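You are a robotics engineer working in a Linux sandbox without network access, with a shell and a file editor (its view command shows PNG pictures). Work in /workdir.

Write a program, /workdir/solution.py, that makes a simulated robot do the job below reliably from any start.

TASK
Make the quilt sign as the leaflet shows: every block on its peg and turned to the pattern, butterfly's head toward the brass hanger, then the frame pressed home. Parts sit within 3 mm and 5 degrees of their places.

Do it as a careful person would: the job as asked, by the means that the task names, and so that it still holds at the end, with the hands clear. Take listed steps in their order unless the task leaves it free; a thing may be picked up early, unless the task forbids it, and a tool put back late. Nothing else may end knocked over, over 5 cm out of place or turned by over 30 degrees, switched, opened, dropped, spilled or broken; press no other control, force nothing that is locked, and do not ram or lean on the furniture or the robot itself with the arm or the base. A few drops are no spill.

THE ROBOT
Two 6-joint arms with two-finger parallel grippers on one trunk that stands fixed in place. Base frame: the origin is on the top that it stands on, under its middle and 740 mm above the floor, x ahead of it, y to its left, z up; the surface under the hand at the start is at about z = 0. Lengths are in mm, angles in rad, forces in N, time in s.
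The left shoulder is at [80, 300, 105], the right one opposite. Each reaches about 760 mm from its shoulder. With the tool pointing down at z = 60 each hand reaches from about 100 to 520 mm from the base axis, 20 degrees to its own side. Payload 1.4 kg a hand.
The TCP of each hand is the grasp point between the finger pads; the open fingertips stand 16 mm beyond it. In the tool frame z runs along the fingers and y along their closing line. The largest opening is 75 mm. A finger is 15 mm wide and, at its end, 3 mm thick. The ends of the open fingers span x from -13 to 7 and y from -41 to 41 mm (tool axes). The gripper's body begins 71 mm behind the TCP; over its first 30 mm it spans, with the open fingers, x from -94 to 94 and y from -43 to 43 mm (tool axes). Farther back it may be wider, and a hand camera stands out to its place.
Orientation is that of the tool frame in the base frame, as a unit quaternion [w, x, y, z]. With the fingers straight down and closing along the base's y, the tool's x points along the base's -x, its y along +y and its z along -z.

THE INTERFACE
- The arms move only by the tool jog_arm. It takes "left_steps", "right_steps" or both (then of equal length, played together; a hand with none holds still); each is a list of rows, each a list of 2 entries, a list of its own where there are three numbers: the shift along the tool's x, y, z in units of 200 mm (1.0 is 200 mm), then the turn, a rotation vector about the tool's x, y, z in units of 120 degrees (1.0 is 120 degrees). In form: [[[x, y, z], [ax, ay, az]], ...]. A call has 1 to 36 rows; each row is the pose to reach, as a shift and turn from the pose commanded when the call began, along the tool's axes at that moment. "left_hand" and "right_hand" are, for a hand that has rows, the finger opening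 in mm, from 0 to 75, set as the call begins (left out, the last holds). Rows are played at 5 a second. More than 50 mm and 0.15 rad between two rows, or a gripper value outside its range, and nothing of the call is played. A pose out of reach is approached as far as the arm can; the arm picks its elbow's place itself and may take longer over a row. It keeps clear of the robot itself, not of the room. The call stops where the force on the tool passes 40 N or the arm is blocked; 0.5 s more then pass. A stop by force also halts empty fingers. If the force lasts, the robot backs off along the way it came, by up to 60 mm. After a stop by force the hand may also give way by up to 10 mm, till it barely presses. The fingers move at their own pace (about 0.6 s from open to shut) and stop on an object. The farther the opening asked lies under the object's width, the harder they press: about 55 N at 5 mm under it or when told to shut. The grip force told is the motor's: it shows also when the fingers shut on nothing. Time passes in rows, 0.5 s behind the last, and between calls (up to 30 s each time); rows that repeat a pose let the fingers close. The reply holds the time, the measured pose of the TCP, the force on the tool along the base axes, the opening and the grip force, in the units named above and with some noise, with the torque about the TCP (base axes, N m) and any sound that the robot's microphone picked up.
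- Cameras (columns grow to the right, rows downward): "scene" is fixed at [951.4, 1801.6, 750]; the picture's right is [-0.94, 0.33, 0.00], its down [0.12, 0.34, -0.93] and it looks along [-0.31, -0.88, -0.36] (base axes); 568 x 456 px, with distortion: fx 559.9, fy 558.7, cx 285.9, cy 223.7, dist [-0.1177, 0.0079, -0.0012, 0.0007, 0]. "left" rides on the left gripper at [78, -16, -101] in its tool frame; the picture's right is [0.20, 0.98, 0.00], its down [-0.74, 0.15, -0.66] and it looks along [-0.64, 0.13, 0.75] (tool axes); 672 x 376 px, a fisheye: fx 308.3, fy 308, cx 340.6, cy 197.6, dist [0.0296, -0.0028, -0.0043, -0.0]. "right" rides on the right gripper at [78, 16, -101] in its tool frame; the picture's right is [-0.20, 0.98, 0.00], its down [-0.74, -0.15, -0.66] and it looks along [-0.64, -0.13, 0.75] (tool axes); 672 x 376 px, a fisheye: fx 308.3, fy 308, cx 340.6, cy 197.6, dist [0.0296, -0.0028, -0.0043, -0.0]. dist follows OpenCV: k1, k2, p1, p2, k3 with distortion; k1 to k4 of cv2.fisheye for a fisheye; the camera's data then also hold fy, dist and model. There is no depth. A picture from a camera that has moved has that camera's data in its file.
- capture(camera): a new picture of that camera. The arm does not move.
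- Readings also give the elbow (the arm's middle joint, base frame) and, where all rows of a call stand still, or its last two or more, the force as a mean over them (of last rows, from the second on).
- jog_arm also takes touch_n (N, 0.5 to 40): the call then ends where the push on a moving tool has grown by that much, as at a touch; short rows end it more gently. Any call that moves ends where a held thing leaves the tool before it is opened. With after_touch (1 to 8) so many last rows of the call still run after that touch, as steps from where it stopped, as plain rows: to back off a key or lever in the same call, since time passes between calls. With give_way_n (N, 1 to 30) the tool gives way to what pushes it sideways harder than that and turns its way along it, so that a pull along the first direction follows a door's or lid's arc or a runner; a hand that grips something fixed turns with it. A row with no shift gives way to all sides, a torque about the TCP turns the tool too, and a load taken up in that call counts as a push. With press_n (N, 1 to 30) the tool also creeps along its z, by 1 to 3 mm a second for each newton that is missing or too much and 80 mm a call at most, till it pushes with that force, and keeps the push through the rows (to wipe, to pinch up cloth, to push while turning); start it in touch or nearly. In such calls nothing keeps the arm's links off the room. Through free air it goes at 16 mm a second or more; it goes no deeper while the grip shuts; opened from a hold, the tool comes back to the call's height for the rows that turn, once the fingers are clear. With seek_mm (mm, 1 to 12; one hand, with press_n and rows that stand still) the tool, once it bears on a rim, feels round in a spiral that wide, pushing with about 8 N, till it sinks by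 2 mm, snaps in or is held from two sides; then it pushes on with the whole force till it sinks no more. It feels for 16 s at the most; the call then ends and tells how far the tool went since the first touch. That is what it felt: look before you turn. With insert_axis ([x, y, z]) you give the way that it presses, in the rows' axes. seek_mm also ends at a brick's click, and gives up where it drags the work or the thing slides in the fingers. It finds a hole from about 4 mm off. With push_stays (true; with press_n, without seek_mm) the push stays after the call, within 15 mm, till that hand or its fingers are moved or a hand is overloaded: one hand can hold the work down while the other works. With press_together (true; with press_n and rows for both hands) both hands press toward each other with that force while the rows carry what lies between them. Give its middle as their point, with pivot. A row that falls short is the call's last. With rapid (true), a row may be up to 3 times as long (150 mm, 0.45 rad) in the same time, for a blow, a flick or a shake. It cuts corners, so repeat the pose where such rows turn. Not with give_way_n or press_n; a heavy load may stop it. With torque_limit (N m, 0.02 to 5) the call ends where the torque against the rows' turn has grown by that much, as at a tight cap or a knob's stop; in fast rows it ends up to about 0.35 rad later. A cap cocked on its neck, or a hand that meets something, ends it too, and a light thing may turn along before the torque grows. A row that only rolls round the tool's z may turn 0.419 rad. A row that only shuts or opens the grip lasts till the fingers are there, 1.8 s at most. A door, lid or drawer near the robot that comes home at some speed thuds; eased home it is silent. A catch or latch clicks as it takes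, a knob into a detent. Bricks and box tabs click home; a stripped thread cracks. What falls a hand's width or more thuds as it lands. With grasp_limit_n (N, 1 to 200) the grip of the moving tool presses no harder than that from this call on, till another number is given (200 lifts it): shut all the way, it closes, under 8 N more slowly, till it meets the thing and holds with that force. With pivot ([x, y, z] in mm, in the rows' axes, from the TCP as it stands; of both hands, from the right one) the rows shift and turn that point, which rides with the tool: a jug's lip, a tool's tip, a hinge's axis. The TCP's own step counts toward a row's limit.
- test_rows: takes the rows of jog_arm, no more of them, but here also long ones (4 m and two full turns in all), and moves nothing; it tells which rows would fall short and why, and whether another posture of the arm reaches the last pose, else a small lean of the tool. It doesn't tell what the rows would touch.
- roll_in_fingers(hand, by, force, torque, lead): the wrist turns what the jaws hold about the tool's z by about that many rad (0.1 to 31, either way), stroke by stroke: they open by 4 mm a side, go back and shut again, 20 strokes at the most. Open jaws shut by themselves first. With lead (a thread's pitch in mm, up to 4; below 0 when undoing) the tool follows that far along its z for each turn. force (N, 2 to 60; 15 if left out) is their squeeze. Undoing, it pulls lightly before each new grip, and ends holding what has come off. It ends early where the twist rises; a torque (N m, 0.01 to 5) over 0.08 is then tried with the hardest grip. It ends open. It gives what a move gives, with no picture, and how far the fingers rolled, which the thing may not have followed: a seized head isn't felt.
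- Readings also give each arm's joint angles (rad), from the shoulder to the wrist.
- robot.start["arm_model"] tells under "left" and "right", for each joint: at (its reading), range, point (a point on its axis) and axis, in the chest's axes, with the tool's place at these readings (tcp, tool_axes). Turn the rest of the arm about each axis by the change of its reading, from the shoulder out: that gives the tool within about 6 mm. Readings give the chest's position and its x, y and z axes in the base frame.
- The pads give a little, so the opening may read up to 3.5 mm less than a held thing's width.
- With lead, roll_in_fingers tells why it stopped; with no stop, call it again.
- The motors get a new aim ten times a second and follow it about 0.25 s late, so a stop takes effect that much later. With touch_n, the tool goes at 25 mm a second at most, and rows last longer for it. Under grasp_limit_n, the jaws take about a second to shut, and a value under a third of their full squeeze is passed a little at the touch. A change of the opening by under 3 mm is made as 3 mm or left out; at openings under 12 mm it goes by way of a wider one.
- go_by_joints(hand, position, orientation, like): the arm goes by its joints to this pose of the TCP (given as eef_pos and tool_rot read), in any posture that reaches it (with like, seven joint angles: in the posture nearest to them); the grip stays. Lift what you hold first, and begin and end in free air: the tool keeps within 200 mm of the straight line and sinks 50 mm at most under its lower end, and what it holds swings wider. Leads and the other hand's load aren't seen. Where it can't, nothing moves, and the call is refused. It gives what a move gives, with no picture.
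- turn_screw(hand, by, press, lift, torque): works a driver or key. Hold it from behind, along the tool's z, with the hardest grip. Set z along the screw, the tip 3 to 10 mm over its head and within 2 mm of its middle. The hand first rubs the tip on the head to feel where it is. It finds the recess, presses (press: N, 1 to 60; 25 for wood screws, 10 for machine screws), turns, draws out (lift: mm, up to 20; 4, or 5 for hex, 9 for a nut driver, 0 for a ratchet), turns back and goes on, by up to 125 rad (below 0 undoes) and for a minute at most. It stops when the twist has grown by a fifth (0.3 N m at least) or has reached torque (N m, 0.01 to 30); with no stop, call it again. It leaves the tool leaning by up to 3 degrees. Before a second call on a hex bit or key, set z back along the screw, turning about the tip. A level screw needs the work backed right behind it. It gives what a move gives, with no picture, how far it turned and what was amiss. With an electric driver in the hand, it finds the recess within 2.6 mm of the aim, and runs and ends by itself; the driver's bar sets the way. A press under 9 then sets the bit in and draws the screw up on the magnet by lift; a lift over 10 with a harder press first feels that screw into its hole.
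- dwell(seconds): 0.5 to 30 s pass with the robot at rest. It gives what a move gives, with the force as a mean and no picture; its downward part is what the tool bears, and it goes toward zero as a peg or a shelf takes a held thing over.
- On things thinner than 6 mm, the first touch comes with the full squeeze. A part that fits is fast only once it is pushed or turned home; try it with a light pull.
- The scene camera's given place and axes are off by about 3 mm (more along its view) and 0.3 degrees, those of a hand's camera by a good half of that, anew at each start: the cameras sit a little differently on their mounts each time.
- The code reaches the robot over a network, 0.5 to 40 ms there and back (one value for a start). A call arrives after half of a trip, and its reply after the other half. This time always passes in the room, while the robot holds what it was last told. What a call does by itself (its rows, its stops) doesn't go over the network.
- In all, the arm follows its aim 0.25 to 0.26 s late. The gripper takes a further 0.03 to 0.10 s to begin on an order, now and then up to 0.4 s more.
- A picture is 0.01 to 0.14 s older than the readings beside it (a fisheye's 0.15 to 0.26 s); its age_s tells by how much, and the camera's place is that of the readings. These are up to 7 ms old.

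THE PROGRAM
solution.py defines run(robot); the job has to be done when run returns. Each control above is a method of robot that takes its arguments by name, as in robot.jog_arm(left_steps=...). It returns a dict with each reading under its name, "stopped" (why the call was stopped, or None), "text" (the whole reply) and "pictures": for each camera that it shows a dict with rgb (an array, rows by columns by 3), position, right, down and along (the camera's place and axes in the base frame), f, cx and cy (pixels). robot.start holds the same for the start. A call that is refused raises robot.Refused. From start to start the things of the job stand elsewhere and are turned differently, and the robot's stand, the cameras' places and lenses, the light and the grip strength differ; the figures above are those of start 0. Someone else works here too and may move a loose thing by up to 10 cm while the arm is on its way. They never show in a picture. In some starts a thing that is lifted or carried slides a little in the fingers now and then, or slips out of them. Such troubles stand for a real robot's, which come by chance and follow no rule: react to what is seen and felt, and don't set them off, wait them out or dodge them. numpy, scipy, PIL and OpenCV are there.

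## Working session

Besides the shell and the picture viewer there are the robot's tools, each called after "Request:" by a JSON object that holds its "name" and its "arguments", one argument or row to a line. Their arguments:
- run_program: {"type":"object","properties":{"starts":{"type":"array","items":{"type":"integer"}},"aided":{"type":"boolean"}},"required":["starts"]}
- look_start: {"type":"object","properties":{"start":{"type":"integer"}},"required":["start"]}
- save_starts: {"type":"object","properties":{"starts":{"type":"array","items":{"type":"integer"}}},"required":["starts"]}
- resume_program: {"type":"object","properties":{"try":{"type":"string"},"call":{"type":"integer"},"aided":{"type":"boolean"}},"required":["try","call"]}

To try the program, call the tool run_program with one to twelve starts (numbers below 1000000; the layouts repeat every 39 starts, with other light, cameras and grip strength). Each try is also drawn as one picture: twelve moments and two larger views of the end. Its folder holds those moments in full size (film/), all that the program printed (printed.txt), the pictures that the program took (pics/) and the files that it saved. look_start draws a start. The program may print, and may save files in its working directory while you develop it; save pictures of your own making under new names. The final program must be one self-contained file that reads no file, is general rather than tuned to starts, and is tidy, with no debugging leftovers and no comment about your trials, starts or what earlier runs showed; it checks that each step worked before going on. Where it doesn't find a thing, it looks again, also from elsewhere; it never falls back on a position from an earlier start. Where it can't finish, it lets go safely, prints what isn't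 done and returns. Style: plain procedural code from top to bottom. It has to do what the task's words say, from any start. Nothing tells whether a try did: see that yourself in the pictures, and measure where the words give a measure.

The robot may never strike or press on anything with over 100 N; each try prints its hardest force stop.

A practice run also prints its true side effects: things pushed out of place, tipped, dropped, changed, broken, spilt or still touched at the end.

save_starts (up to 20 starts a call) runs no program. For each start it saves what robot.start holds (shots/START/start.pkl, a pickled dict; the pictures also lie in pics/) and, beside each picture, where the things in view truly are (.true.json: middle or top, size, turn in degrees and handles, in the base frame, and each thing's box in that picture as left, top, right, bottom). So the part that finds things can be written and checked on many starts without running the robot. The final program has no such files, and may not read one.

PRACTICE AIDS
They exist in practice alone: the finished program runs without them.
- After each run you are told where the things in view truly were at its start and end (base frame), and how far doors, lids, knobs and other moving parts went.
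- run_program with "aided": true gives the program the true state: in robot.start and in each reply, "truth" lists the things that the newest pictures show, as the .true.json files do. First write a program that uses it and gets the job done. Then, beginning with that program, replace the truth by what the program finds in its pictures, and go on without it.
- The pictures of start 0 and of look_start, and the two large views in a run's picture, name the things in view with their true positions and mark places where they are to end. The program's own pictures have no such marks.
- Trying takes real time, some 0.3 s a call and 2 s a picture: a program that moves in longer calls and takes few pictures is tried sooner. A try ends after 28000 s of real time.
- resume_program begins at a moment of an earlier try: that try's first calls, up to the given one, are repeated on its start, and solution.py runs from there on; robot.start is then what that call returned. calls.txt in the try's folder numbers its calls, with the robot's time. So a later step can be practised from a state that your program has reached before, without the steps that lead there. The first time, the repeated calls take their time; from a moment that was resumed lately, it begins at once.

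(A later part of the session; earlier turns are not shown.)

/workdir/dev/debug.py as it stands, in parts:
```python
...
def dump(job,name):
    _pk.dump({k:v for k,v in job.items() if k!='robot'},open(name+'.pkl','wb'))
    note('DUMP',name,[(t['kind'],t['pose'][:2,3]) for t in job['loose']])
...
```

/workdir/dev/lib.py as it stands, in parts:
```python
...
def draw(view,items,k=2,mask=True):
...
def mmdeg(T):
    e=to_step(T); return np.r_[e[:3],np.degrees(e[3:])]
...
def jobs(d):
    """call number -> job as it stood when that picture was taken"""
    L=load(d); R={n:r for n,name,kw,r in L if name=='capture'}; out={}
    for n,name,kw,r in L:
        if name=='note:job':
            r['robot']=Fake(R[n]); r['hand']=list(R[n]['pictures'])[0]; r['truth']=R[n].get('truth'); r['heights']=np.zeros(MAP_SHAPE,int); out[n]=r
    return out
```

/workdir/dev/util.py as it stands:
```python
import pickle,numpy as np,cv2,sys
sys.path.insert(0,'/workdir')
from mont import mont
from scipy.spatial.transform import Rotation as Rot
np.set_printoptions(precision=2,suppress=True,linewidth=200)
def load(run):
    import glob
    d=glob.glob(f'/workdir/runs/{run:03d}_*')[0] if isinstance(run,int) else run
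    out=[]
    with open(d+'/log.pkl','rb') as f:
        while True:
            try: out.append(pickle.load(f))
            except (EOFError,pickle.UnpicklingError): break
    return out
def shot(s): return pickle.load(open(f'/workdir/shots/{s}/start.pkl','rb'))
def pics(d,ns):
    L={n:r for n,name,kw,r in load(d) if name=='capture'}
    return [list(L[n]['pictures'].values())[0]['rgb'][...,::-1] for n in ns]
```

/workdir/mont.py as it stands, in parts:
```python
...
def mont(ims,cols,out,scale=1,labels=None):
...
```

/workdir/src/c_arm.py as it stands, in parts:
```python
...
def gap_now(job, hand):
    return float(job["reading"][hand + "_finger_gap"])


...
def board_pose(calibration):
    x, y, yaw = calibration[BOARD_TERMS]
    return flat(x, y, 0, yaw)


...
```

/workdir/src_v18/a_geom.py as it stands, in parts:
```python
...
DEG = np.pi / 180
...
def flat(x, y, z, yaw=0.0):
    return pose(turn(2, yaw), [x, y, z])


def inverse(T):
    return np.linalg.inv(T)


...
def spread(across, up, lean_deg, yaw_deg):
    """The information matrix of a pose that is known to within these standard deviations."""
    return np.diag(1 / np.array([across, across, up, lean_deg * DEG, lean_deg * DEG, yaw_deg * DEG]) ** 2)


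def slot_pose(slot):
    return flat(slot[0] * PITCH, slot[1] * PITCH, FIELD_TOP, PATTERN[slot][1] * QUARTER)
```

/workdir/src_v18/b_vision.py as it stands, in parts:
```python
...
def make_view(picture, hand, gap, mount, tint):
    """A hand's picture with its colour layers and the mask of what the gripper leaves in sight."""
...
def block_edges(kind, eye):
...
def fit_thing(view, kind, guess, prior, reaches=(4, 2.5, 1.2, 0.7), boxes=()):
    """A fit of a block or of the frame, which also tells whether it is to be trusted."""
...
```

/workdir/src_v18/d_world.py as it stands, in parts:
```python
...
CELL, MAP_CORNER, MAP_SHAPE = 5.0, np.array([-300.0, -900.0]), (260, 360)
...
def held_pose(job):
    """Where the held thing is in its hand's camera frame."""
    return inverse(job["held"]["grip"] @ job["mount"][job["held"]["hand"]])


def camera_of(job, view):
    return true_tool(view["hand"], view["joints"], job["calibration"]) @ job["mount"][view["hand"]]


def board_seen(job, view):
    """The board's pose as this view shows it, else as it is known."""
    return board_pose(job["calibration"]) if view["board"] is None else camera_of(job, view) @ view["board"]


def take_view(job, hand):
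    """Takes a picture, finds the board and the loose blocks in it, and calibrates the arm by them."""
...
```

Request:
{"name": "run_program", "arguments": {
  "starts": [19,34,32,8,27,28],
  "aided": true
}}

```text
start 19: the program ran to its end; ended at 777 s after 378 calls; force stops 0; side effects: none; picture: runs/021_start19/film.png
truly, at the start (base frame, mm): blue quilt block middle [446.0, 94.0, 10.0], turned -66.0 degrees; red quilt block middle [-1.0, 124.0, 10.0], turned 38.0 degrees; green quilt block middle [398.0, 349.0, 10.0], turned 168.0 degrees; red quilt block middle [454.0, -13.0, 10.0], turned -68.0 degrees; butterfly block middle [267.0, 354.0, 10.0], turned 156.0 degrees; red quilt block middle [370.0, -116.0, 10.0], turned -12.0 degrees; green quilt block middle [254.0, -99.0, 10.0], turned -24.0 degrees; red quilt block middle [178.0, 282.0, 10.0], turned 167.0 degrees; blue quilt block middle [289.0, 223.0, 10.0], turned 106.0 degrees; quilt sign frame middle [608.0, 52.0, 17.0], turned -92.0 degrees; quilt sign leaflet middle [582.0, 404.0, 133.0], turned -86.0 degrees; blue enamel paint can middle [590.0, -375.0, 37.0], turned -103.0 degrees; red enamel paint can middle [610.0, -280.0, 37.0], turned -91.0 degrees; green enamel paint can middle [615.0, -470.0, 37.0], turned -74.0 degrees; quilt sign board middle [271.0, 50.0, 14.0], turned -90.0 degrees
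truly, at the end (base frame, mm): blue quilt block middle [206.0, 1.0, 27.0], turned 180.0 degrees; red quilt block middle [206.0, 50.0, 27.0], turned -90.0 degrees; green quilt block middle [206.0, 99.0, 27.0], turned 90.0 degrees; red quilt block middle [255.0, 99.0, 27.0], turned 180.0 degrees; butterfly block middle [255.0, 50.0, 27.0], turned -90.0 degrees; red quilt block middle [304.0, 50.0, 27.0], turned 89.0 degrees; green quilt block middle [304.0, 1.0, 27.0], turned -90.0 degrees; red quilt block middle [255.0, 1.0, 27.0], turned 0.0 degrees; blue quilt block middle [304.0, 98.0, 27.0], turned 0.0 degrees; quilt sign frame middle [255.0, 50.0, 30.0], turned 0.0 degrees; quilt sign leaflet middle [582.0, 404.0, 133.0], turned -86.0 degrees; blue enamel paint can middle [590.0, -375.0, 37.0], turned -103.0 degrees; quilt sign board middle [271.0, 50.0, 14.0], turned -90.0 degrees; green enamel paint can middle [615.0, -470.0, 37.0], turned -74.0 degrees
The quilt sign is made.

start 34: the program ran to its end; ended at 855 s after 416 calls; force stops 0; side effects: none; picture: runs/021_start34/film.png
truly, at the start (base frame, mm): blue quilt block middle [531.0, 178.0, 10.0], turned -146.0 degrees; red quilt block middle [348.0, 275.0, 10.0], turned -121.0 degrees; green quilt block middle [463.0, 339.0, 10.0], turned 141.0 degrees; red quilt block middle [129.0, -59.0, 10.0], turned -139.0 degrees; butterfly block middle [603.0, 354.0, 10.0], turned 150.0 degrees; red quilt block middle [151.0, -252.0, 10.0], turned -28.0 degrees; green quilt block middle [88.0, 110.0, 10.0], turned 180.0 degrees; red quilt block middle [440.0, 250.0, 10.0], turned 174.0 degrees; blue quilt block middle [304.0, 353.0, 10.0], turned 140.0 degrees; quilt sign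 frame middle [378.0, -181.0, 17.0], turned 133.0 degrees; red enamel paint can middle [304.0, -346.0, 37.0], turned -136.0 degrees; quilt sign board middle [298.0, 127.0, 14.0], turned -135.0 degrees; blue enamel paint can middle [223.0, -400.0, 37.0], turned -148.0 degrees; green enamel paint can middle [173.0, -484.0, 37.0], turned -119.0 degrees; daisy spinner leaflet middle [743.0, -319.0, 133.0], turned 45.0 degrees; quilt sign leaflet middle [756.0, 107.0, 133.0], turned -135.0 degrees
truly, at the end (base frame, mm): blue quilt block middle [216.0, 137.0, 27.0], turned 135.0 degrees; red quilt block middle [320.0, 104.0, 27.0], turned 46.0 degrees; green quilt block middle [286.0, 69.0, 27.0], turned -135.0 degrees; red quilt block middle [252.0, 103.0, 27.0], turned -46.0 degrees; butterfly block middle [286.0, 138.0, 27.0], turned -135.0 degrees; red quilt block middle [252.0, 173.0, 27.0], turned -135.0 degrees; green quilt block middle [286.0, 207.0, 27.0], turned 45.0 degrees; red quilt block middle [320.0, 173.0, 27.0], turned 135.0 degrees; blue quilt block middle [354.0, 138.0, 27.0], turned -44.0 degrees; quilt sign frame middle [286.0, 138.0, 30.0], turned -135.0 degrees; blue enamel paint can middle [223.0, -400.0, 37.0], turned -148.0 degrees; red enamel paint can middle [304.0, -346.0, 37.0], turned -136.0 degrees; green enamel paint can middle [173.0, -484.0, 37.0], turned -119.0 degrees; clay pot middle [297.0, -693.0, 55.0], turned 45.0 degrees; quilt sign board middle [297.0, 127.0, 14.0], turned -135.0 degrees
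The quilt sign is made.

start 32: the program ran to its end; ended at 737 s after 365 calls; force stops 0; side effects: none; picture: runs/021_start32/film.png
truly, at the start (base frame, mm): blue quilt block middle [264.0, -161.0, 10.0], turned -157.0 degrees; red quilt block middle [176.0, 340.0, 10.0], turned -98.0 degrees; green quilt block middle [402.0, 209.0, 10.0], turned -3.0 degrees; red quilt block middle [390.0, -239.0, 10.0], turned -139.0 degrees; butterfly block middle [470.0, 262.0, 10.0], turned -4.0 degrees; red quilt block middle [538.0, -280.0, 10.0], turned 37.0 degrees; green quilt block middle [472.0, -150.0, 10.0], turned -113.0 degrees; red quilt block middle [173.0, 245.0, 10.0], turned 166.0 degrees; blue quilt block middle [279.0, 254.0, 10.0], turned 142.0 degrees; quilt sign frame middle [634.0, -68.0, 17.0], turned 179.0 degrees; quilt sign leaflet middle [636.0, 287.0, 133.0], turned -93.0 degrees; red enamel paint can middle [660.0, -330.0, 37.0], turned -91.0 degrees; blue enamel paint can middle [640.0, -425.0, 37.0], turned -103.0 degrees; quilt sign board middle [321.0, 0.0, 14.0], turned -90.0 degrees; green enamel paint can middle [665.0, -520.0, 37.0], turned -74.0 degrees
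truly, at the end (base frame, mm): blue quilt block middle [256.0, -48.0, 27.0], turned -180.0 degrees; red quilt block middle [256.0, 1.0, 27.0], turned -90.0 degrees; green quilt block middle [256.0, 50.0, 27.0], turned 90.0 degrees; red quilt block middle [354.0, 1.0, 27.0], turned 90.0 degrees; butterfly block middle [305.0, 1.0, 27.0], turned -89.0 degrees; red quilt block middle [305.0, 49.0, 27.0], turned -180.0 degrees; green quilt block middle [354.0, -48.0, 27.0], turned -90.0 degrees; red quilt block middle [305.0, -48.0, 27.0], turned 0.0 degrees; blue quilt block middle [354.0, 49.0, 27.0], turned -1.0 degrees; quilt sign frame middle [305.0, 1.0, 30.0], turned 180.0 degrees
The quilt sign is made.

start 8: the program ran to its end; ended at 826 s after 404 calls; force stops 0; side effects: none; picture: runs/021_start8/film.png
truly, at the start (base frame, mm): blue quilt block middle [430.0, 197.0, 10.0], turned 70.0 degrees; red quilt block middle [407.0, -10.0, 10.0], turned 93.0 degrees; green quilt block middle [166.0, 197.0, 10.0], turned 99.0 degrees; red quilt block middle [341.0, -373.0, 10.0], turned 122.0 degrees; butterfly block middle [82.0, -55.0, 10.0], turned 87.0 degrees; red quilt block middle [611.0, -348.0, 10.0], turned 67.0 degrees; green quilt block middle [370.0, -476.0, 10.0], turned -74.0 degrees; red quilt block middle [296.0, 69.0, 10.0], turned -59.0 degrees; blue quilt block middle [463.0, 92.0, 10.0], turned 164.0 degrees; quilt sign frame middle [608.0, -159.0, 17.0], turned -3.0 degrees; quilt sign board middle [321.0, -150.0, 14.0], turned -90.0 degrees; quilt sign leaflet middle [659.0, 227.0, 133.0], turned -88.0 degrees; red enamel paint can middle [660.0, -480.0, 37.0], turned -91.0 degrees; blue enamel paint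 can middle [640.0, -575.0, 37.0], turned -103.0 degrees
truly, at the end (base frame, mm): blue quilt block middle [354.0, -101.0, 27.0], turned 1.0 degrees; red quilt block middle [305.0, -199.0, 27.0], turned 0.0 degrees; green quilt block middle [256.0, -101.0, 27.0], turned 90.0 degrees; red quilt block middle [355.0, -150.0, 27.0], turned 90.0 degrees; butterfly block middle [305.0, -151.0, 27.0], turned -90.0 degrees; red quilt block middle [256.0, -150.0, 27.0], turned -90.0 degrees; green quilt block middle [354.0, -199.0, 27.0], turned -90.0 degrees; red quilt block middle [306.0, -101.0, 27.0], turned 180.0 degrees; blue quilt block middle [256.0, -199.0, 27.0], turned -180.0 degrees; quilt sign frame middle [305.0, -150.0, 30.0], turned 90.0 degrees; quilt sign board middle [321.0, -150.0, 14.0], turned -90.0 degrees
The quilt sign is made.

start 27: the program ran to its end; ended at 675 s after 335 calls; force stops 0; side effects: none; picture: runs/021_start27/film.png
truly, at the start (base frame, mm): blue quilt block middle [467.0, 230.0, 10.0], turned 134.0 degrees; red quilt block middle [356.0, 280.0, 10.0], turned 168.0 degrees; green quilt block middle [379.0, 488.0, 10.0], turned -15.0 degrees; red quilt block middle [207.0, 6.0, 10.0], turned -46.0 degrees; butterfly block middle [517.0, 312.0, 10.0], turned -126.0 degrees; red quilt block middle [255.0, -147.0, 10.0], turned -4.0 degrees; green quilt block middle [60.0, -121.0, 10.0], turned 127.0 degrees; red quilt block middle [429.0, 417.0, 10.0], turned 171.0 degrees; blue quilt block middle [552.0, 202.0, 10.0], turned 42.0 degrees; quilt sign frame middle [489.0, -59.0, 17.0], turned -61.0 degrees; red enamel paint can middle [304.0, -346.0, 37.0], turned -136.0 degrees; quilt sign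 board middle [298.0, 127.0, 14.0], turned -135.0 degrees; blue enamel paint can middle [223.0, -400.0, 37.0], turned -148.0 degrees; green enamel paint can middle [173.0, -484.0, 37.0], turned -119.0 degrees; daisy spinner leaflet middle [743.0, -319.0, 133.0], turned 45.0 degrees; quilt sign leaflet middle [814.0, 223.0, 133.0], turned -129.0 degrees
truly, at the end (base frame, mm): blue quilt block middle [355.0, 138.0, 27.0], turned -44.0 degrees; red quilt block middle [321.0, 172.0, 27.0], turned 135.0 degrees; green quilt block middle [286.0, 69.0, 27.0], turned -135.0 degrees; red quilt block middle [321.0, 104.0, 27.0], turned 46.0 degrees; butterfly block middle [287.0, 138.0, 27.0], turned -135.0 degrees; red quilt block middle [252.0, 104.0, 27.0], turned -45.0 degrees; green quilt block middle [286.0, 207.0, 27.0], turned 45.0 degrees; red quilt block middle [252.0, 173.0, 27.0], turned -135.0 degrees; blue quilt block middle [217.0, 138.0, 27.0], turned 135.0 degrees; quilt sign frame middle [286.0, 138.0, 30.0], turned -45.0 degrees; green enamel paint can middle [173.0, -484.0, 37.0], turned -119.0 degrees; blue enamel paint can middle [223.0, -400.0, 37.0], turned -148.0 degrees; red enamel paint can middle [304.0, -346.0, 37.0], turned -136.0 degrees; clay pot middle [297.0, -693.0, 55.0], turned 45.0 degrees; quilt sign board middle [298.0, 127.0, 14.0], turned -135.0 degrees
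The quilt sign is made.

start 28: the program ran to its end; ended at 799 s after 403 calls; force stops 0; side effects: none; picture: runs/021_start28/film.png
truly, at the start (base frame, mm): blue quilt block middle [341.0, 370.0, 10.0], turned 75.0 degrees; red quilt block middle [288.0, 443.0, 10.0], turned -22.0 degrees; green quilt block middle [431.0, 453.0, 10.0], turned -165.0 degrees; red quilt block middle [39.0, 100.0, 10.0], turned 106.0 degrees; butterfly block middle [572.0, 263.0, 10.0], turned -90.0 degrees; red quilt block middle [103.0, -44.0, 10.0], turned -44.0 degrees; green quilt block middle [380.0, -128.0, 10.0], turned 167.0 degrees; red quilt block middle [561.0, 454.0, 10.0], turned 76.0 degrees; blue quilt block middle [453.0, 327.0, 10.0], turned -143.0 degrees; quilt sign frame middle [499.0, 37.0, 17.0], turned -125.0 degrees; red enamel paint can middle [304.0, -276.0, 37.0], turned -136.0 degrees; quilt sign board middle [298.0, 197.0, 14.0], turned -135.0 degrees; blue enamel paint can middle [223.0, -329.0, 37.0], turned -148.0 degrees; green enamel paint can middle [173.0, -414.0, 37.0], turned -119.0 degrees; clay pot middle [297.0, -622.0, 55.0], turned 45.0 degrees; daisy spinner leaflet middle [743.0, -248.0, 133.0], turned 45.0 degrees
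truly, at the end (base frame, mm): blue quilt block middle [355.0, 208.0, 27.0], turned -45.0 degrees; red quilt block middle [321.0, 174.0, 27.0], turned 45.0 degrees; green quilt block middle [286.0, 139.0, 27.0], turned -135.0 degrees; red quilt block middle [252.0, 243.0, 27.0], turned -135.0 degrees; butterfly block middle [286.0, 208.0, 27.0], turned -135.0 degrees; red quilt block middle [321.0, 243.0, 27.0], turned 135.0 degrees; green quilt block middle [287.0, 277.0, 27.0], turned 44.0 degrees; red quilt block middle [252.0, 174.0, 27.0], turned -46.0 degrees; blue quilt block middle [217.0, 208.0, 27.0], turned 135.0 degrees; quilt sign frame middle [286.0, 209.0, 30.0], turned -45.0 degrees; blue enamel paint can middle [223.0, -329.0, 37.0], turned -148.0 degrees; red enamel paint can middle [304.0, -276.0, 37.0], turned -136.0 degrees; green enamel paint can middle [173.0, -414.0, 37.0], turned -119.0 degrees; quilt sign board middle [298.0, 197.0, 14.0], turned -135.0 degrees; clay pot middle [297.0, -622.0, 55.0], turned 45.0 degrees
The quilt sign is made.
```

```bash
cd /workdir; python3 dev/dig.py 021 | cut -c1-600
```

```text
== 021_start19

28 (-1,1) |28 bl l0 c3 289,223: p f47 aL3 f57 k
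51 (0,1) |51 re r0 c2 372,-118: p f47 aL2 f57 k
74 (1,1) |74 gr r0 c1 253,-98: pp f47 aL8 f57 k
97 (-1,0) |97 re r0 c2 454,-13: p f47 aL1 f57 k
119 (0,0) |119 bu l0> c6 268,355: p f47  f72  SWING@139 |141 bu l0 c1 276,250: p f47 aL6 f57 k PUSH@162 f72 k
172 (1,0) |172 re l30> c9 176,281: pp f47  f72  |193 re l0 c1 274,252: p f47 aL6 f57 k PUSH@214 f72 k PUSH@224 f72 k
234 (-1,-1) |234 gr l0 c4 400,348: p f47 aL2 f57 k
255 (0,-1) |255 re l30> c17 -3,123: p f47  f72  |275 re r0 c1 199,-151: p f47 aL8 f57 k
298 (1,-1) |298 bl l0 c1 448,94: p f47 aL9L8 f57 k
323 allkkkkkkkkkk
329 frame |329 fr r30 c9 607,53:  SWING@333p f22 aaaL12 f36  fr0.97 PRESS@359 snap@369 fr0.95
== 021_start27

28 (-1,1) |28 bl l0 c1 468,228: p f47 aL1 f57 k
51 (0,1) |51 re l0 c1 206,7: p f47 aL7 f57 k
73 (1,1) |73 gr l0 c2 381,488: p f47 aL7 f57 k
94 (-1,0) |94 re l0 c0 358,281: p f47 aL1 f57 k
115 (0,0) |115 bu l0 c3 518,312: p f47 aL6 f57 k
137 (1,0) |137 re r0 c1 254,-145: p f47 aL6 f57 k
160 (-1,-1) |160 gr r0> c7 59,-121:  f72  |170 gr r0> c6 150,-138: p f47  f72  |189 gr l0 c1 202,-50: p f47 aL2 f57 k
212 (0,-1) |212 re l0 c1 429,417: pp f47 aaL7 f57 k
238 (1,-1) |238 bl l20> c6 552,202: pp f47  f72  |262 bl l0 c1 478,225: p f47 aL7 f57 k
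283 allkkkkkkkkkkkk
289 frame |289 fr r0 c2 489,-59: p f22 aaL9 f36  fr0.86 PRESS@315 snap@326 fr0.91
== 021_start28

28 (-1,1) |28 bl l0 c1 342,372: pp f47 aL2 f57 k
53 (0,1) |53 re l0 c1 285,444: p f47 aL2 f57 k
74 (1,1) |74 gr l0 c1 432,453: pp f47 aL3 f57 k
97 (-1,0) |97 re r20> c7 102,-41: p f47  f72  |118 re l0 c1 200,2: p f47 aL2 f57 k
141 (0,0) |141 bu l30> c7 573,261: pp f47  f72  |166 bu l0 c1 377,400: p f47 aL7 f57 k
187 (1,0) |187 re l20> c7 563,454: pp f47  f72  |208 re l0 c2 476,450: p f47 aL5 f57 k
229 (-1,-1) |229 gr r0> c6 376,-128: pp f47  f72  |252 gr l0 c1 300,-25: pp f47 aL6 f57 k
277 (0,-1) |277 re r0> c7 39,102: p f47  f72  |299 re l0 c1 151,73: p f47 aL7 f57 k PUSH@322 f72 k
332 (1,-1) |332 bl l0 c2 456,326: p f47 aL6 f57 k
353 allkkkkkkkkkkk
359 frame |359 fr l0 c1 500,36: p f21 aaL8 f36  fr0.86 PRESS@384 snap@394 fr0.92
== 021_start32

28 (-1,1) |28 bl l0 c1 280,254: p f47 aL1 f57 k
51 (0,1) |51 re r0 c4 389,-239: p f47 aL9L5 f57 k
76 (1,1) |76 gr r0 c1 471,-148: p f47 aL1 f57 k
97 (-1,0) |97 re r10> c8 540,-280: p f47  f72  |116 re l0 c1 127,-74: p f47 aL1 f57 k
140 (0,0) |140 bu l30> c7 469,263: pp f47  f72  |161 bu l0 c1 401,325: p f47 aL6 f57 k
182 (1,0) |182 re l20> c9 172,245: p f47  f72  |201 re l0 c2 276,204: pp f47 aL11aL8 f57 k
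229 (-1,-1) |229 gr l0 c1 401,209: p f47 aL0 f57 k
250 (0,-1) |250 re l20> c9 177,338: p f47  f72  |269 re l0 c1 225,200: p f47 aL8 f57 k
290 (1,-1) |290 bl r0 c1 262,-159: p f47 aL5 f57 k
313 allkkkkkkkkkkk
319 frame |319 fr r30 c6 636,-67:  SWING@321p f22 aaL10 f36  fr0.93 PRESS@346 snap@356 fr0.83
== 021_start34

28 (-1,1) |28 bl l0 c1 303,354: p f47 aL2 f57 k
51 (0,1) |51 re l0 c1 442,250: pp f47 aL6aaL5aL8a f72  |95 re l0 c1 348,275: p f47 aL1 f57 k
117 (1,1) |117 gr l0 c2 466,338: p f47 aL2 f57 k
138 (-1,0) |138 re l0 c1 398,425: p f47 aL1 f57 k
160 (0,0) |160 bu l30> c7 605,354: p f47  f72  |179 bu l0 c1 452,276: p f47 aL8 f57 k
200 (1,0) |200 re l0 c2 129,-58: p f47 aL6 f57 k
223 (-1,-1) |223 gr l0 c3 87,114: p f47 aL6 f57 k
245 (0,-1) |245 re r20> c18 151,-257: p f47  f72  |266 re l0 c1 148,-101: pp f47 aL5 f57 k PUSH@291 f72 k
301 (1,-1) |301 bl l20> c6 534,175: p f47  f72  |321 bl l0 c1 451,251: pp f47 aL10aL9aL10aL3 f57 k
361 allkkkkkkkkkkk
370 frame |370 fr r0 c2 379,-177: p f22 aaL8 f36  fr0.88 PRESS@397 snap@407 fr0.95
== 021_start8

28 (-1,1) |28 bl l0> c6 442,203: pp f47  f72  |51 bl r0 c1 174,49: p f47 aL2 f57 k
74 (0,1) |74 re r0 c1 340,-375: pp f47 aL7 f57 k
97 (1,1) |97 gr r0 c1 368,-477: p f47 aL9L9aL8 f57 k
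127 (-1,0) |127 re r0 c1 296,70: p f47 aL1 f57 k
148 (0,0) |148 bu l30> c8 83,-55: p f47  f72  |169 bu r0 c1 200,49: pp f47 aL6 f57 k
194 (1,0) |194 re r0 c2 408,-10: pp f47 aL6 f57 k
219 (-1,-1) |219 gr l10> c6 167,199: p f47  f72  |240 gr r0 c1 225,50: p f47 aL7 f57 k
264 (0,-1) |264 re r30> c7 604,-351:  SWING@266p f47  f72  |284 re r0 c2 528,-323: p f47 aL6 f57 k
305 (1,-1) |305 bl l0> c6 465,92: p f47  f72  |327 bl r0 c1 301,48: p f47 aL8 f57 k
351 allkkkkkkkkkkk
357 frame |357 fr r0 c2 612,-159: p f22 aaaL10 f36  fr0.99 PRESS@384 snap@395 fr0.98
```

```bash
cd /workdir && awk '$1>=58 && $1<=95' runs/021_start34/notes.txt | cut -c1-200; echo; awk '$1>=160 && $1<=174' runs/021_start27/notes.txt | cut -c1-200
```

```text
58 move l t 102.0 tip [440.8 249.5 13.3] err [0.2 -0.1 0.6] 0.2 F [0.8, -0.4, -0.2] gap 71.9 
59  board left False None
59  pregrasp [0.6 1.1] [440.3 249.6 -0.7]
60 fingers l t 104.1 tip [440.8 249.4 13.3] err [0. 0. 0.] 0.0 F [0.5, 1.0, 0.4] gap 46.9 
62 rise l t 106.6 tip [441.3 249.2 39.2] err [0.5 -0.2 -8.1] 0.6 F [0.3, -0.3, -2.0] gap 46.9 
63  grip 0.91 48 1.0 True [0.7 -0. -1. 0.5 -0.5 0.1]
63  board left False None
63  way cost 11.9
65 travel l t 114.4 tip [319.2 107. 70.4] err [1. 3.9 -2.6] 1.3 F [2.9, -1.5, 0.5] gap 46.9 
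66 move l t 118.1 tip [319.2 102. 59.7] err [1. -1.1 0.7] 0.2 F [-0.4, 0.0, 0.4] gap 46.9 
67  grip 0.99 51 1.0 True [-0. 0.3 0.1 0.8 0.1 -0.5]
67  board left True ((0.96), np.int64(132), ([-0.6, -0.2, 0.5, 0.1, 0. , 0.1]))
67  above (0, 1) [-0.8 -1.5 28.2] [0.8 0.1 -0.6]
68 move l t 122.9 tip [321. 104.3 47.6] err [2.2 0.3 1.1] 0.2 F [0.3, -1.2, 0.1] gap 46.9 
69 move l t 127.0 tip [319.1 104.8 31.4] err [-0.8 -0.2 -1.5] 0.1 F [-1.4, 1.0, -1.7] gap 46.9 
70  grip 0.81 38 1.0 True [4.7 0.1 5.1 1. 0.3 -0.3]
70  board left True ((0.94), np.int64(139), ([0.3, -0.3, -0. , 0.1, -0. , -0.1]))
70  lowered (0, 1) 1.5 [4.3 0.4 5.5] [1. 0.3 -0.2]
71 move l t 131.4 tip [314.2 100.8 54.3] err [-0.9 0.5 -0. ] 0.3 F [0.2, -0.4, -0.4] gap 46.9 
72  grip 0.95 48 1.0 True [-4.1 -0.3 -4.6 -1.9 -0.8 0.9]
72  board left True ((0.96), np.int64(128), ([-0.4, 0.2, -0.1, 0.1, -0.1, 0.1]))
72  above (0, 1) [-4.5 1.1 23.8] [-1.6 -0.7 0.8]
73 move l t 135.7 tip [317.9 104.1 57.9] err [-0.6 1. -0.5] 0.2 F [-0.7, 1.0, -0.5] gap 46.9 
74  grip 0.91 46 1.0 True [-0. -0.2 -0.1 -0.3 0. 0.1]
74  board left True ((0.97), np.int64(135), ([-0.3, -0.1, -0.1, 0.1, -0.1, 0. ]))
74  above (0, 1) [0.2 0.7 27.4] [-0.3 0.1 0.3]
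75 move l t 140.5 tip [318.8 103.3 44.6] err [0.2 -0.3 -0.9] 0.1 F [1.6, -1.7, 0.2] gap 46.9 
76 move l t 144.6 tip [320. 105.1 30.4] err [0.3 0.4 -1.6] 0.3 F [-0.7, 0.1, -1.4] gap 46.9 
77  grip 0.81 37 1.0 True [4.5 -0.1 5. -0.2 -0.3 0.4]
77  board left True ((0.96), np.int64(138), ([-0.3, 0. , -0.3, 0. , -0. , -0. ]))
77  lowered (0, 1) 1.5 [4.7 0.1 5.2] [-0.1 -0.4 0.3]
78 move l t 149.0 tip [315.9 100.4 53.4] err [0.9 0.2 -0.2] 0.1 F [0.0, -0.7, 0.5] gap 46.9 
79  grip 0.99 51 1.0 True [-4.5 0.1 -5. -0.1 0.2 -0.2]
79  board left True ((0.96), np.int64(133), ([0.3, 0. , 0. , 0.1, -0.1, -0.1]))
79  above (0, 1) [-3. -0.4 22.7] [-0.1 0. -0.1]
80 move l t 153.7 tip [318. 102.4 45.4] err [-0.3 -0.8 -0.2] 0.2 F [-0.5, 0.2, -0.6] gap 46.9 
81 move l t 157.8 tip [318.9 104.2 31.5] err [-0.5 -0.2 -0.6] 0.2 F [0.5, -0.4, 0.2] gap 46.9 
82  grip 0.81 37 0.9631578947368421 True [6.3 -0.1 6.9 0.4 -0.6 0.1]
82  board left True ((0.96), np.int64(138), ([0.8, -0.3, -0.3, -0. , -0. , -0.1]))
82  lowered (0, 1) 1.5 [6.2 -0.2 8.2] [0.5 -0.6 0.2]
83 move l t 162.2 tip [313.3 97.5 53.2] err [-0. -1.1 1.4] 0.3 F [-1.1, -0.2, 0.7] gap 46.9 
84  grip 0.99 50 1.0 True [-6. -0. -6.4 -1.2 0.1 0.4]
84  board left True ((0.96), np.int64(129), ([-0.1, 0. , 0.4, 0.1, 0. , 0. ]))
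84  above (0, 1) [-7. -0.8 22.7] [-1.3 0.4 0.3]
86 rise l t 165.2 tip [311.8 99.1 72.8] err [-1.5 1.5 -6.4] 0.8 F [0.7, 0.0, -2.4] gap 46.9 
86  way cost 38.0
88 travel l t 172.3 tip [401.1 420.7 49.7] err [-0.2 -4.3 4.6] 1.0 F [-0.3, -0.4, 1.0] gap 46.9 
89  grip 0.93 50 1.0 True [-0.9 0.5 -0.9 2. 0.9 -1.3]
89  board left False None
90 move l t 176.6 tip [400.7 426. 24.7] err [0.1 1. 1.7] 0.3 F [-1.4, -0.2, -1.3] gap 46.9 
91 move l t 180.5 tip [399.2 424.5 14. ] err [-1.4 -0.5 2. ] 0.2 F [-0.2, -0.9, 0.6] gap 46.9 
92 fingers l t 182.0 tip [398.7 424.7 13.6] err [0. 0. 0.] 0.0 F [-2.5, -1.2, -0.4] gap 71.9 
94 rise l t 185.2 tip [399.1 424.8 72.5] err [0.4 0.1 -6.1] 0.7 F [-0.3, 0.4, -1.4] gap 71.9 
95  board left False None
95 PLAN red left True 1.1 [347.5 274.8] [320.5 105.4] 0.0 False
95  way cost 1.3

160  board right True ((0.88), np.int64(265), ([0.4, 1. , -1.1, -0.1, -0.4, -0. ]))
160  check (1, 0) [((1.0), np.int64(54), (1.0), ([0.4, 0.4, 1.8, 0.2, -2.8, -0.4])), ((0.91), np.int64(49), (1.0), ([0.3, 0.5, 2. , 0.3, -2.8, -0.2]))]
160 SLOT (-1, -1)
160 PLAN green right False 7.3 [59.3 -120.6] [150. 0.] 0.0 False
160  way cost 2.8
162 travel r t 315.6 tip [61. -120.6 70.1] err [1.7 0.1 2.1] 0.8 F [-0.3, 2.1, -0.1] gap 71.8 
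163  board right False None
164 move r t 320.0 tip [62.3 -118.9 32.4] err [0.5 0.7 0.4] 0.1 F [0.3, -0.3, 0.6] gap 71.8 
165 move r t 323.7 tip [61.8 -119.6 10.6] err [-0.1 -0.1 0.6] 0.2 F [-0.8, -1.0, -0.5] gap 71.8 
166  board right False None
167 fingers r t 325.3 tip [61.8 -119.6 10.6] err [0. 0. 0.] 0.0 F [0.0, -0.8, -0.3] gap 71.8 
169 rise r t 328.5 tip [61.6 -120.4 71.5] err [-0.1 -0.8 -4.1] 0.5 F [-1.0, 0.5, -1.6] gap 71.8 
170  board right False None
170 PLAN green right False 5.7 [150.2 -137.5] [200. -50.] 0.0 False
170  way cost 22.0
172 travel r t 334.7 tip [149. -138.2 67.1] err [-1.1 -0.6 -0.9] 0.4 F [-0.9, 2.2, 0.9] gap 71.8 
173  board right True ((0.94), np.int64(272), ([-1.1, 2.2, 1.9, 0.3, 0.1, -0.1]))
174 move r t 339.5 tip [149.7 -137.4 32. ] err [-0.3 0.3 -0. ] 0.2 F [-1.0, 0.0, -0.5] gap 71.8 
```

```bash
cd /workdir/dev && cat > t_g2.py <<'E'
from lib import *
d='/workdir/runs/'+sys.argv[1]; J=jobs(d); ims=[]
for n in map(int,sys.argv[2:]):
    job=J[n]; hand=job['hand']; pic=job['robot'].r['pictures'][hand]
    view=make_view(pic,hand,gap_now(job,hand),job['mount'][hand],job['tint'][hand]); kind=job['held']['kind']
    g=held_pose(job)
    for prior,re in ((spread(3,3,4,4),(4,2.5,1.2,.7)),(spread(.3,.3,.5,.5),(1.2,.7))):
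        f=fit_thing(view,kind,g,prior,re); print(n,round(f['share'],2),f['count'],mmdeg(inverse(g)@f['pose']))
        ims.append(draw(view,[(f['pose'],lambda e:block_edges(kind,e))],3)[330:1000,600:1500])
mont(ims,2,'/workdir/v/a.png',0.8)
E
python3 t_g2.py 021_start34 70 77
```

```text
70 0.81 38 [ 4.65  0.11  5.08  1.04  0.27 -0.32]
70 0.84 39 [-0.11  0.02 -0.11  0.02 -0.11 -0.01]
77 0.81 37 [ 4.5  -0.13  4.97 -0.16 -0.32  0.4 ]
77 0.86 39 [ 0.03  0.16  0.19 -0.19 -0.18  0.23]
```

View /workdir/v/a.png

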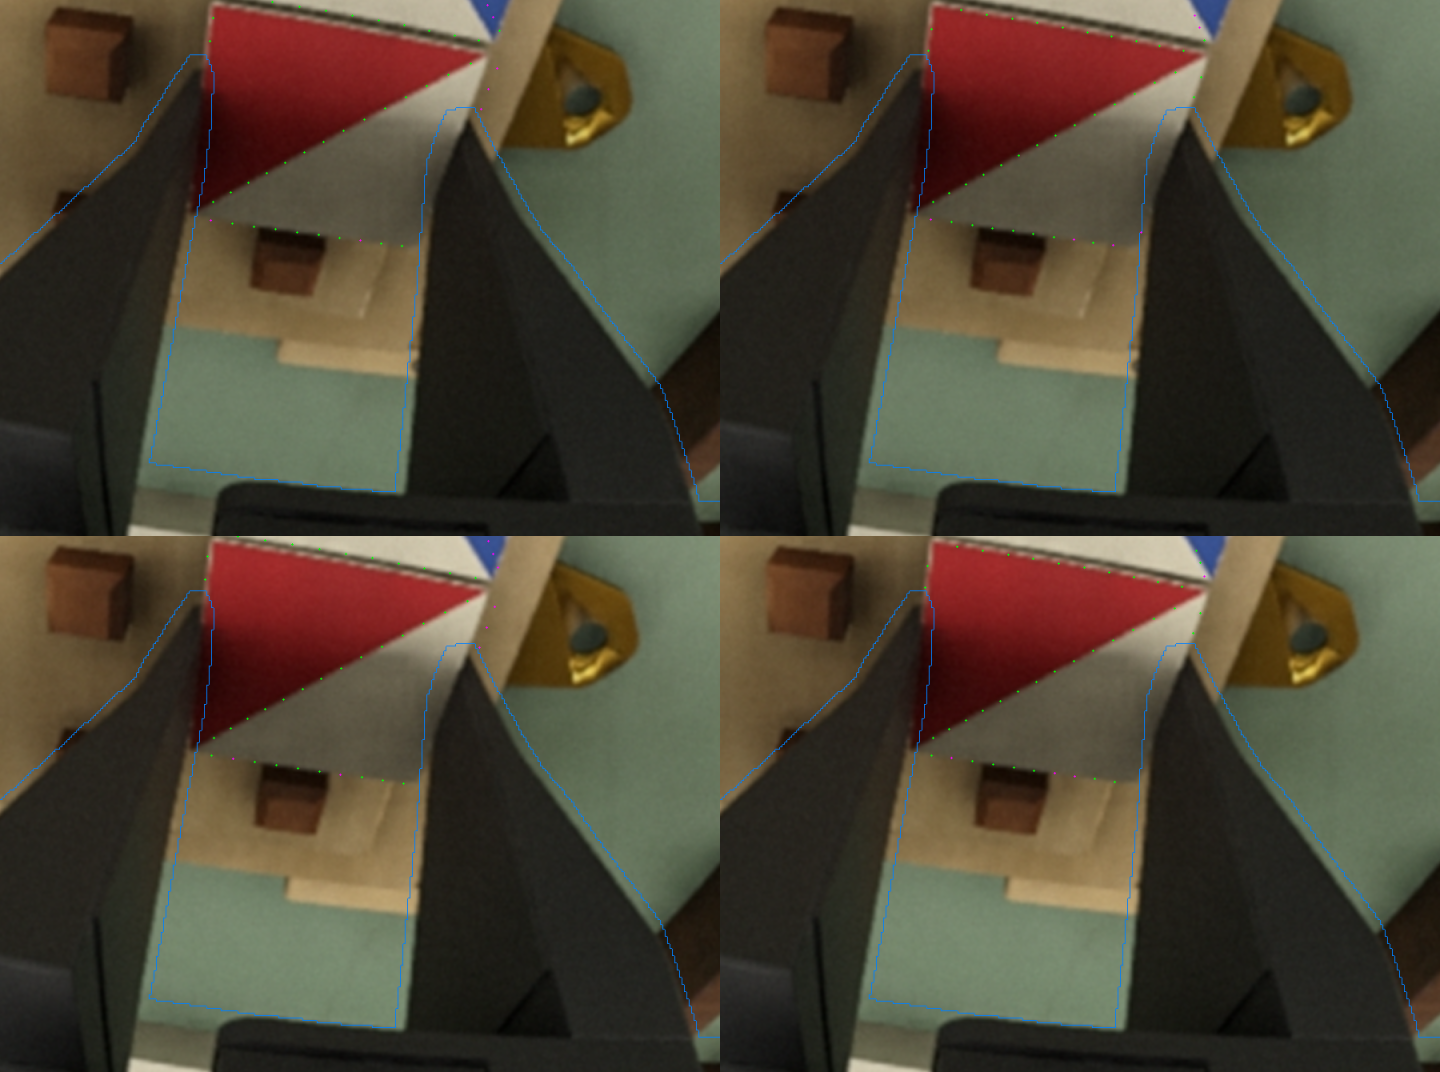

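```bash
cd /workdir && for r in 021_start19 021_start28 021_start34 018_start16 018_start18 018_start19 018_start29 018_start33; do echo $r; grep -B1 PUSH runs/$r/notes.txt | grep check | cut -c1-220; done; cat dev/replay.py; python3 - <<'E'
import sys; sys.path.insert(0,'/workdir/dev')
from lib import *
J=jobs('/workdir/runs/021_start19'); print(J[162]['truth'][:3])
E
```

```text
021_start19
162  check (0, 0) [((0.74), np.int64(74), (1.07), ([0.3, -0. , -0.4, 0. , 0.4, 0. ])), ((0.83), np.int64(58), (0.93), ([-0.1, -0.5, 3.8, 1.6, 1. , 0. ]))]
214  check (1, 0) [((0.83), np.int64(45), (1.0), ([-0.1, 0.4, 0.7, -3.6, -0.9, -0. ])), ((0.89), np.int64(48), (0.96), ([-0. , 0.1, 10.1, -8.1, 0.5, 0.4]))]
224  check (1, 0) [((0.69), np.int64(37), (1.0), ([0.1, 0.3, 1.2, -4.1, -1.5, 0.5])), ((0.81), np.int64(44), (1.0), ([-0.1, 0.4, 5.2, -2.6, -2.3, -0.1]))]
021_start28
322  check (0, -1) [((0.81), np.int64(44), (1.0), ([0.6, 0.4, 2.9, 3.7, 0.5, -0. ])), ((0.8), np.int64(43), (1.0), ([0.6, 0.3, 3.1, 3.7, 0.5, 0. ]))]
021_start34
291  check (0, -1) [((0.89), np.int64(48), (1.0), ([0.6, 0.4, 2.2, 2.9, -0.9, -0.4])), ((0.94), np.int64(51), (1.0), ([0.5, 0.4, 3.1, 3.5, -0.9, -0.3]))]
018_start16
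180  check (1, 0) [((0.82), np.int64(54), (1.0), ([0.3, -0.2, 2.8, 1.6, -0.5, 0. ])), ((0.89), np.int64(58), (1.0), ([0.3, -0.3, 3.1, 1.5, -0.5, 0. ]))]
018_start18
169  check (1, 0) [((0.8), np.int64(43), (1.0), ([0.1, 0.3, 1.2, -3.2, -0.4, 0. ])), ((0.83), np.int64(45), (0.99), ([0.3, 0.2, 7.3, -5.3, 0.5, 0.5]))]
018_start19
76  check (0, 1) [((0.95), np.int64(61), (1.0), ([-0. , 0.4, 2.2, 0.6, -2. , 0.2])), ((0.9), np.int64(55), (1.0), ([0.5, 0.4, 1.3, 2.5, -2. , 0.3]))]
221  check (1, 0) [((0.83), np.int64(45), (1.0), ([0.4, -0.3, 3.8, 2.9, -0.3, -0.2])), ((0.81), np.int64(44), (1.0), ([0.4, -0.4, 4. , 2.8, -0.2, -0.1]))]
231  check (1, 0) [((0.93), np.int64(50), (1.0), ([-0.2, 0.1, 3.6, 3.1, -0.8, 0.3])), ((0.93), np.int64(50), (1.0), ([-0.3, 0. , 3.8, 3.1, -0.7, 0.3]))]
018_start29
245  check (1, 0) [((0.78), np.int64(42), (1.0), ([-0.1, -0. , 0.1, -3.7, -0.9, 0.1])), ((0.94), np.int64(51), (0.99), ([-0.1, -0.1, 7.4, -6.6, 0.8, 0. ]))]
018_start33
138  check (0, 0) [((0.84), np.int64(79), (1.05), ([0.1, -0.1, -1.1, -0.1, -0.1, -0.4])), ((0.88), np.int64(62), (0.91), ([-0.4, -0.7, 3.6, 1.8, 0.8, -0.2]))]
"""Replays the pictures of a run through the current calibration, from scratch."""
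from lib import *
import lib
def replay(d,upto=10**9,verbose=False):
    J=jobs('/workdir/runs/'+d); cal=np.r_[ARM_GUESS,ARM_GUESS,0,0,0]; doubt=np.diag(np.r_[ARM_DOUBT,ARM_DOUBT,100,100,1]**2); found=False
    for n,job in J.items():
        if n>upto: break
        job.update(calibration=cal.copy(),doubt=doubt.copy(),board_found=found); job.setdefault('missing',None)
        before=dict(job,calibration=cal.copy(),doubt=doubt.copy(),held=job['held'] and dict(job['held']))
        lib.note=(lambda *a:print(n,*a)) if verbose else (lambda *a:None)
        v=take_view(job,job['hand']); cal,doubt,found=job['calibration'],job['doubt'],job['board_found']
        yield n,job,v,before
if __name__=='__main__':
    for n,job,v,b in replay(sys.argv[1],int(sys.argv[2]),True): pass
    c=job['calibration']; print(np.degrees(c[:6]),c[6:9],np.degrees(c[9:11]),np.degrees(c[11:17]),c[17:20],np.degrees(c[20:22]),c[22:])
[{'name': 'blue quilt block', 'centre': [446.0, 94.0, 10.0], 'size': [48.0, 48.0, 20.0], 'yaw': -66.0, 'tilt': 0, 'foot_top_z': [0.0, 20.0]}, {'name': 'red quilt block', 'centre': [-1.0, 124.0, 10.0], 'size': [48.0, 48.0, 20.0], 'yaw': 38.0, 'tilt': 0, 'foot_top_z': [0.0, 20.0]}, {'name': 'green quilt block', 'centre': [398.0, 349.0, 10.0], 'size': [48.0, 48.0, 20.0], 'yaw': 168.0, 'tilt': 0, 'foot_top_z': [0.0, 20.0]}]
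```

```bash
cd /workdir/dev && cat > t_ck.py <<'E'
from lib import *
import re
data=[]
for d in sorted(glob.glob('/workdir/runs/018_*')+glob.glob('/workdir/runs/021_*')):
    J=jobs(d); want={}
    for l in open(d+'/notes.txt'):
        m=re.match(r'(\d+) +check \((-?\d), (-?\d)\)',l)
        if m: want.setdefault(int(m[1]),[]).append((int(m[2]),int(m[3])))
    for n,slots in want.items():
        job=J[n]; job['heights']=np.zeros(MAP_SHAPE,int); v=take_view(job,job['hand'])
        bt=[t for t in job['truth'] if 'board' in t['name']]
        B=flat(*bt[0]['centre'][:2],0,bt[0]['yaw']*DEG)@flat(0,-16,0) if bt else board_pose(job['calibration'])
        for s in slots:
            p=(B@slot_pose(s))[:2,3]; ts=[t for t in job['truth'] if 'block' in t['name'] and np.hypot(*(t['centre'][:2]-p))<8]
            Bc=inverse(camera_of(job,v))@board_seen(job,v)
            data.append(dict(d=d[-11:],n=n,slot=s,truth=ts and (ts[0]['centre'][2]-27,ts[0]['tilt']),B=Bc,placed=dict(job['placed']),hand=job['hand'],
               args=(job['robot'].r['pictures'][job['hand']],job['hand'],gap_now(job,job['hand']),job['mount'][job['hand']],job['tint'][job['hand']]),seen=v['board'] is not None,single=len(slots)==1))
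pickle.dump(data,open('ck.pkl','wb'))
print(len(data),[(x['d'],x['n'],x['slot'],x['truth']) for x in data if x['truth']!=(0,0)])
E
time python3 t_ck.py
```

```text
244 []
real	2m22.569s
user	1m47.703s
sys	0m1.388s
```

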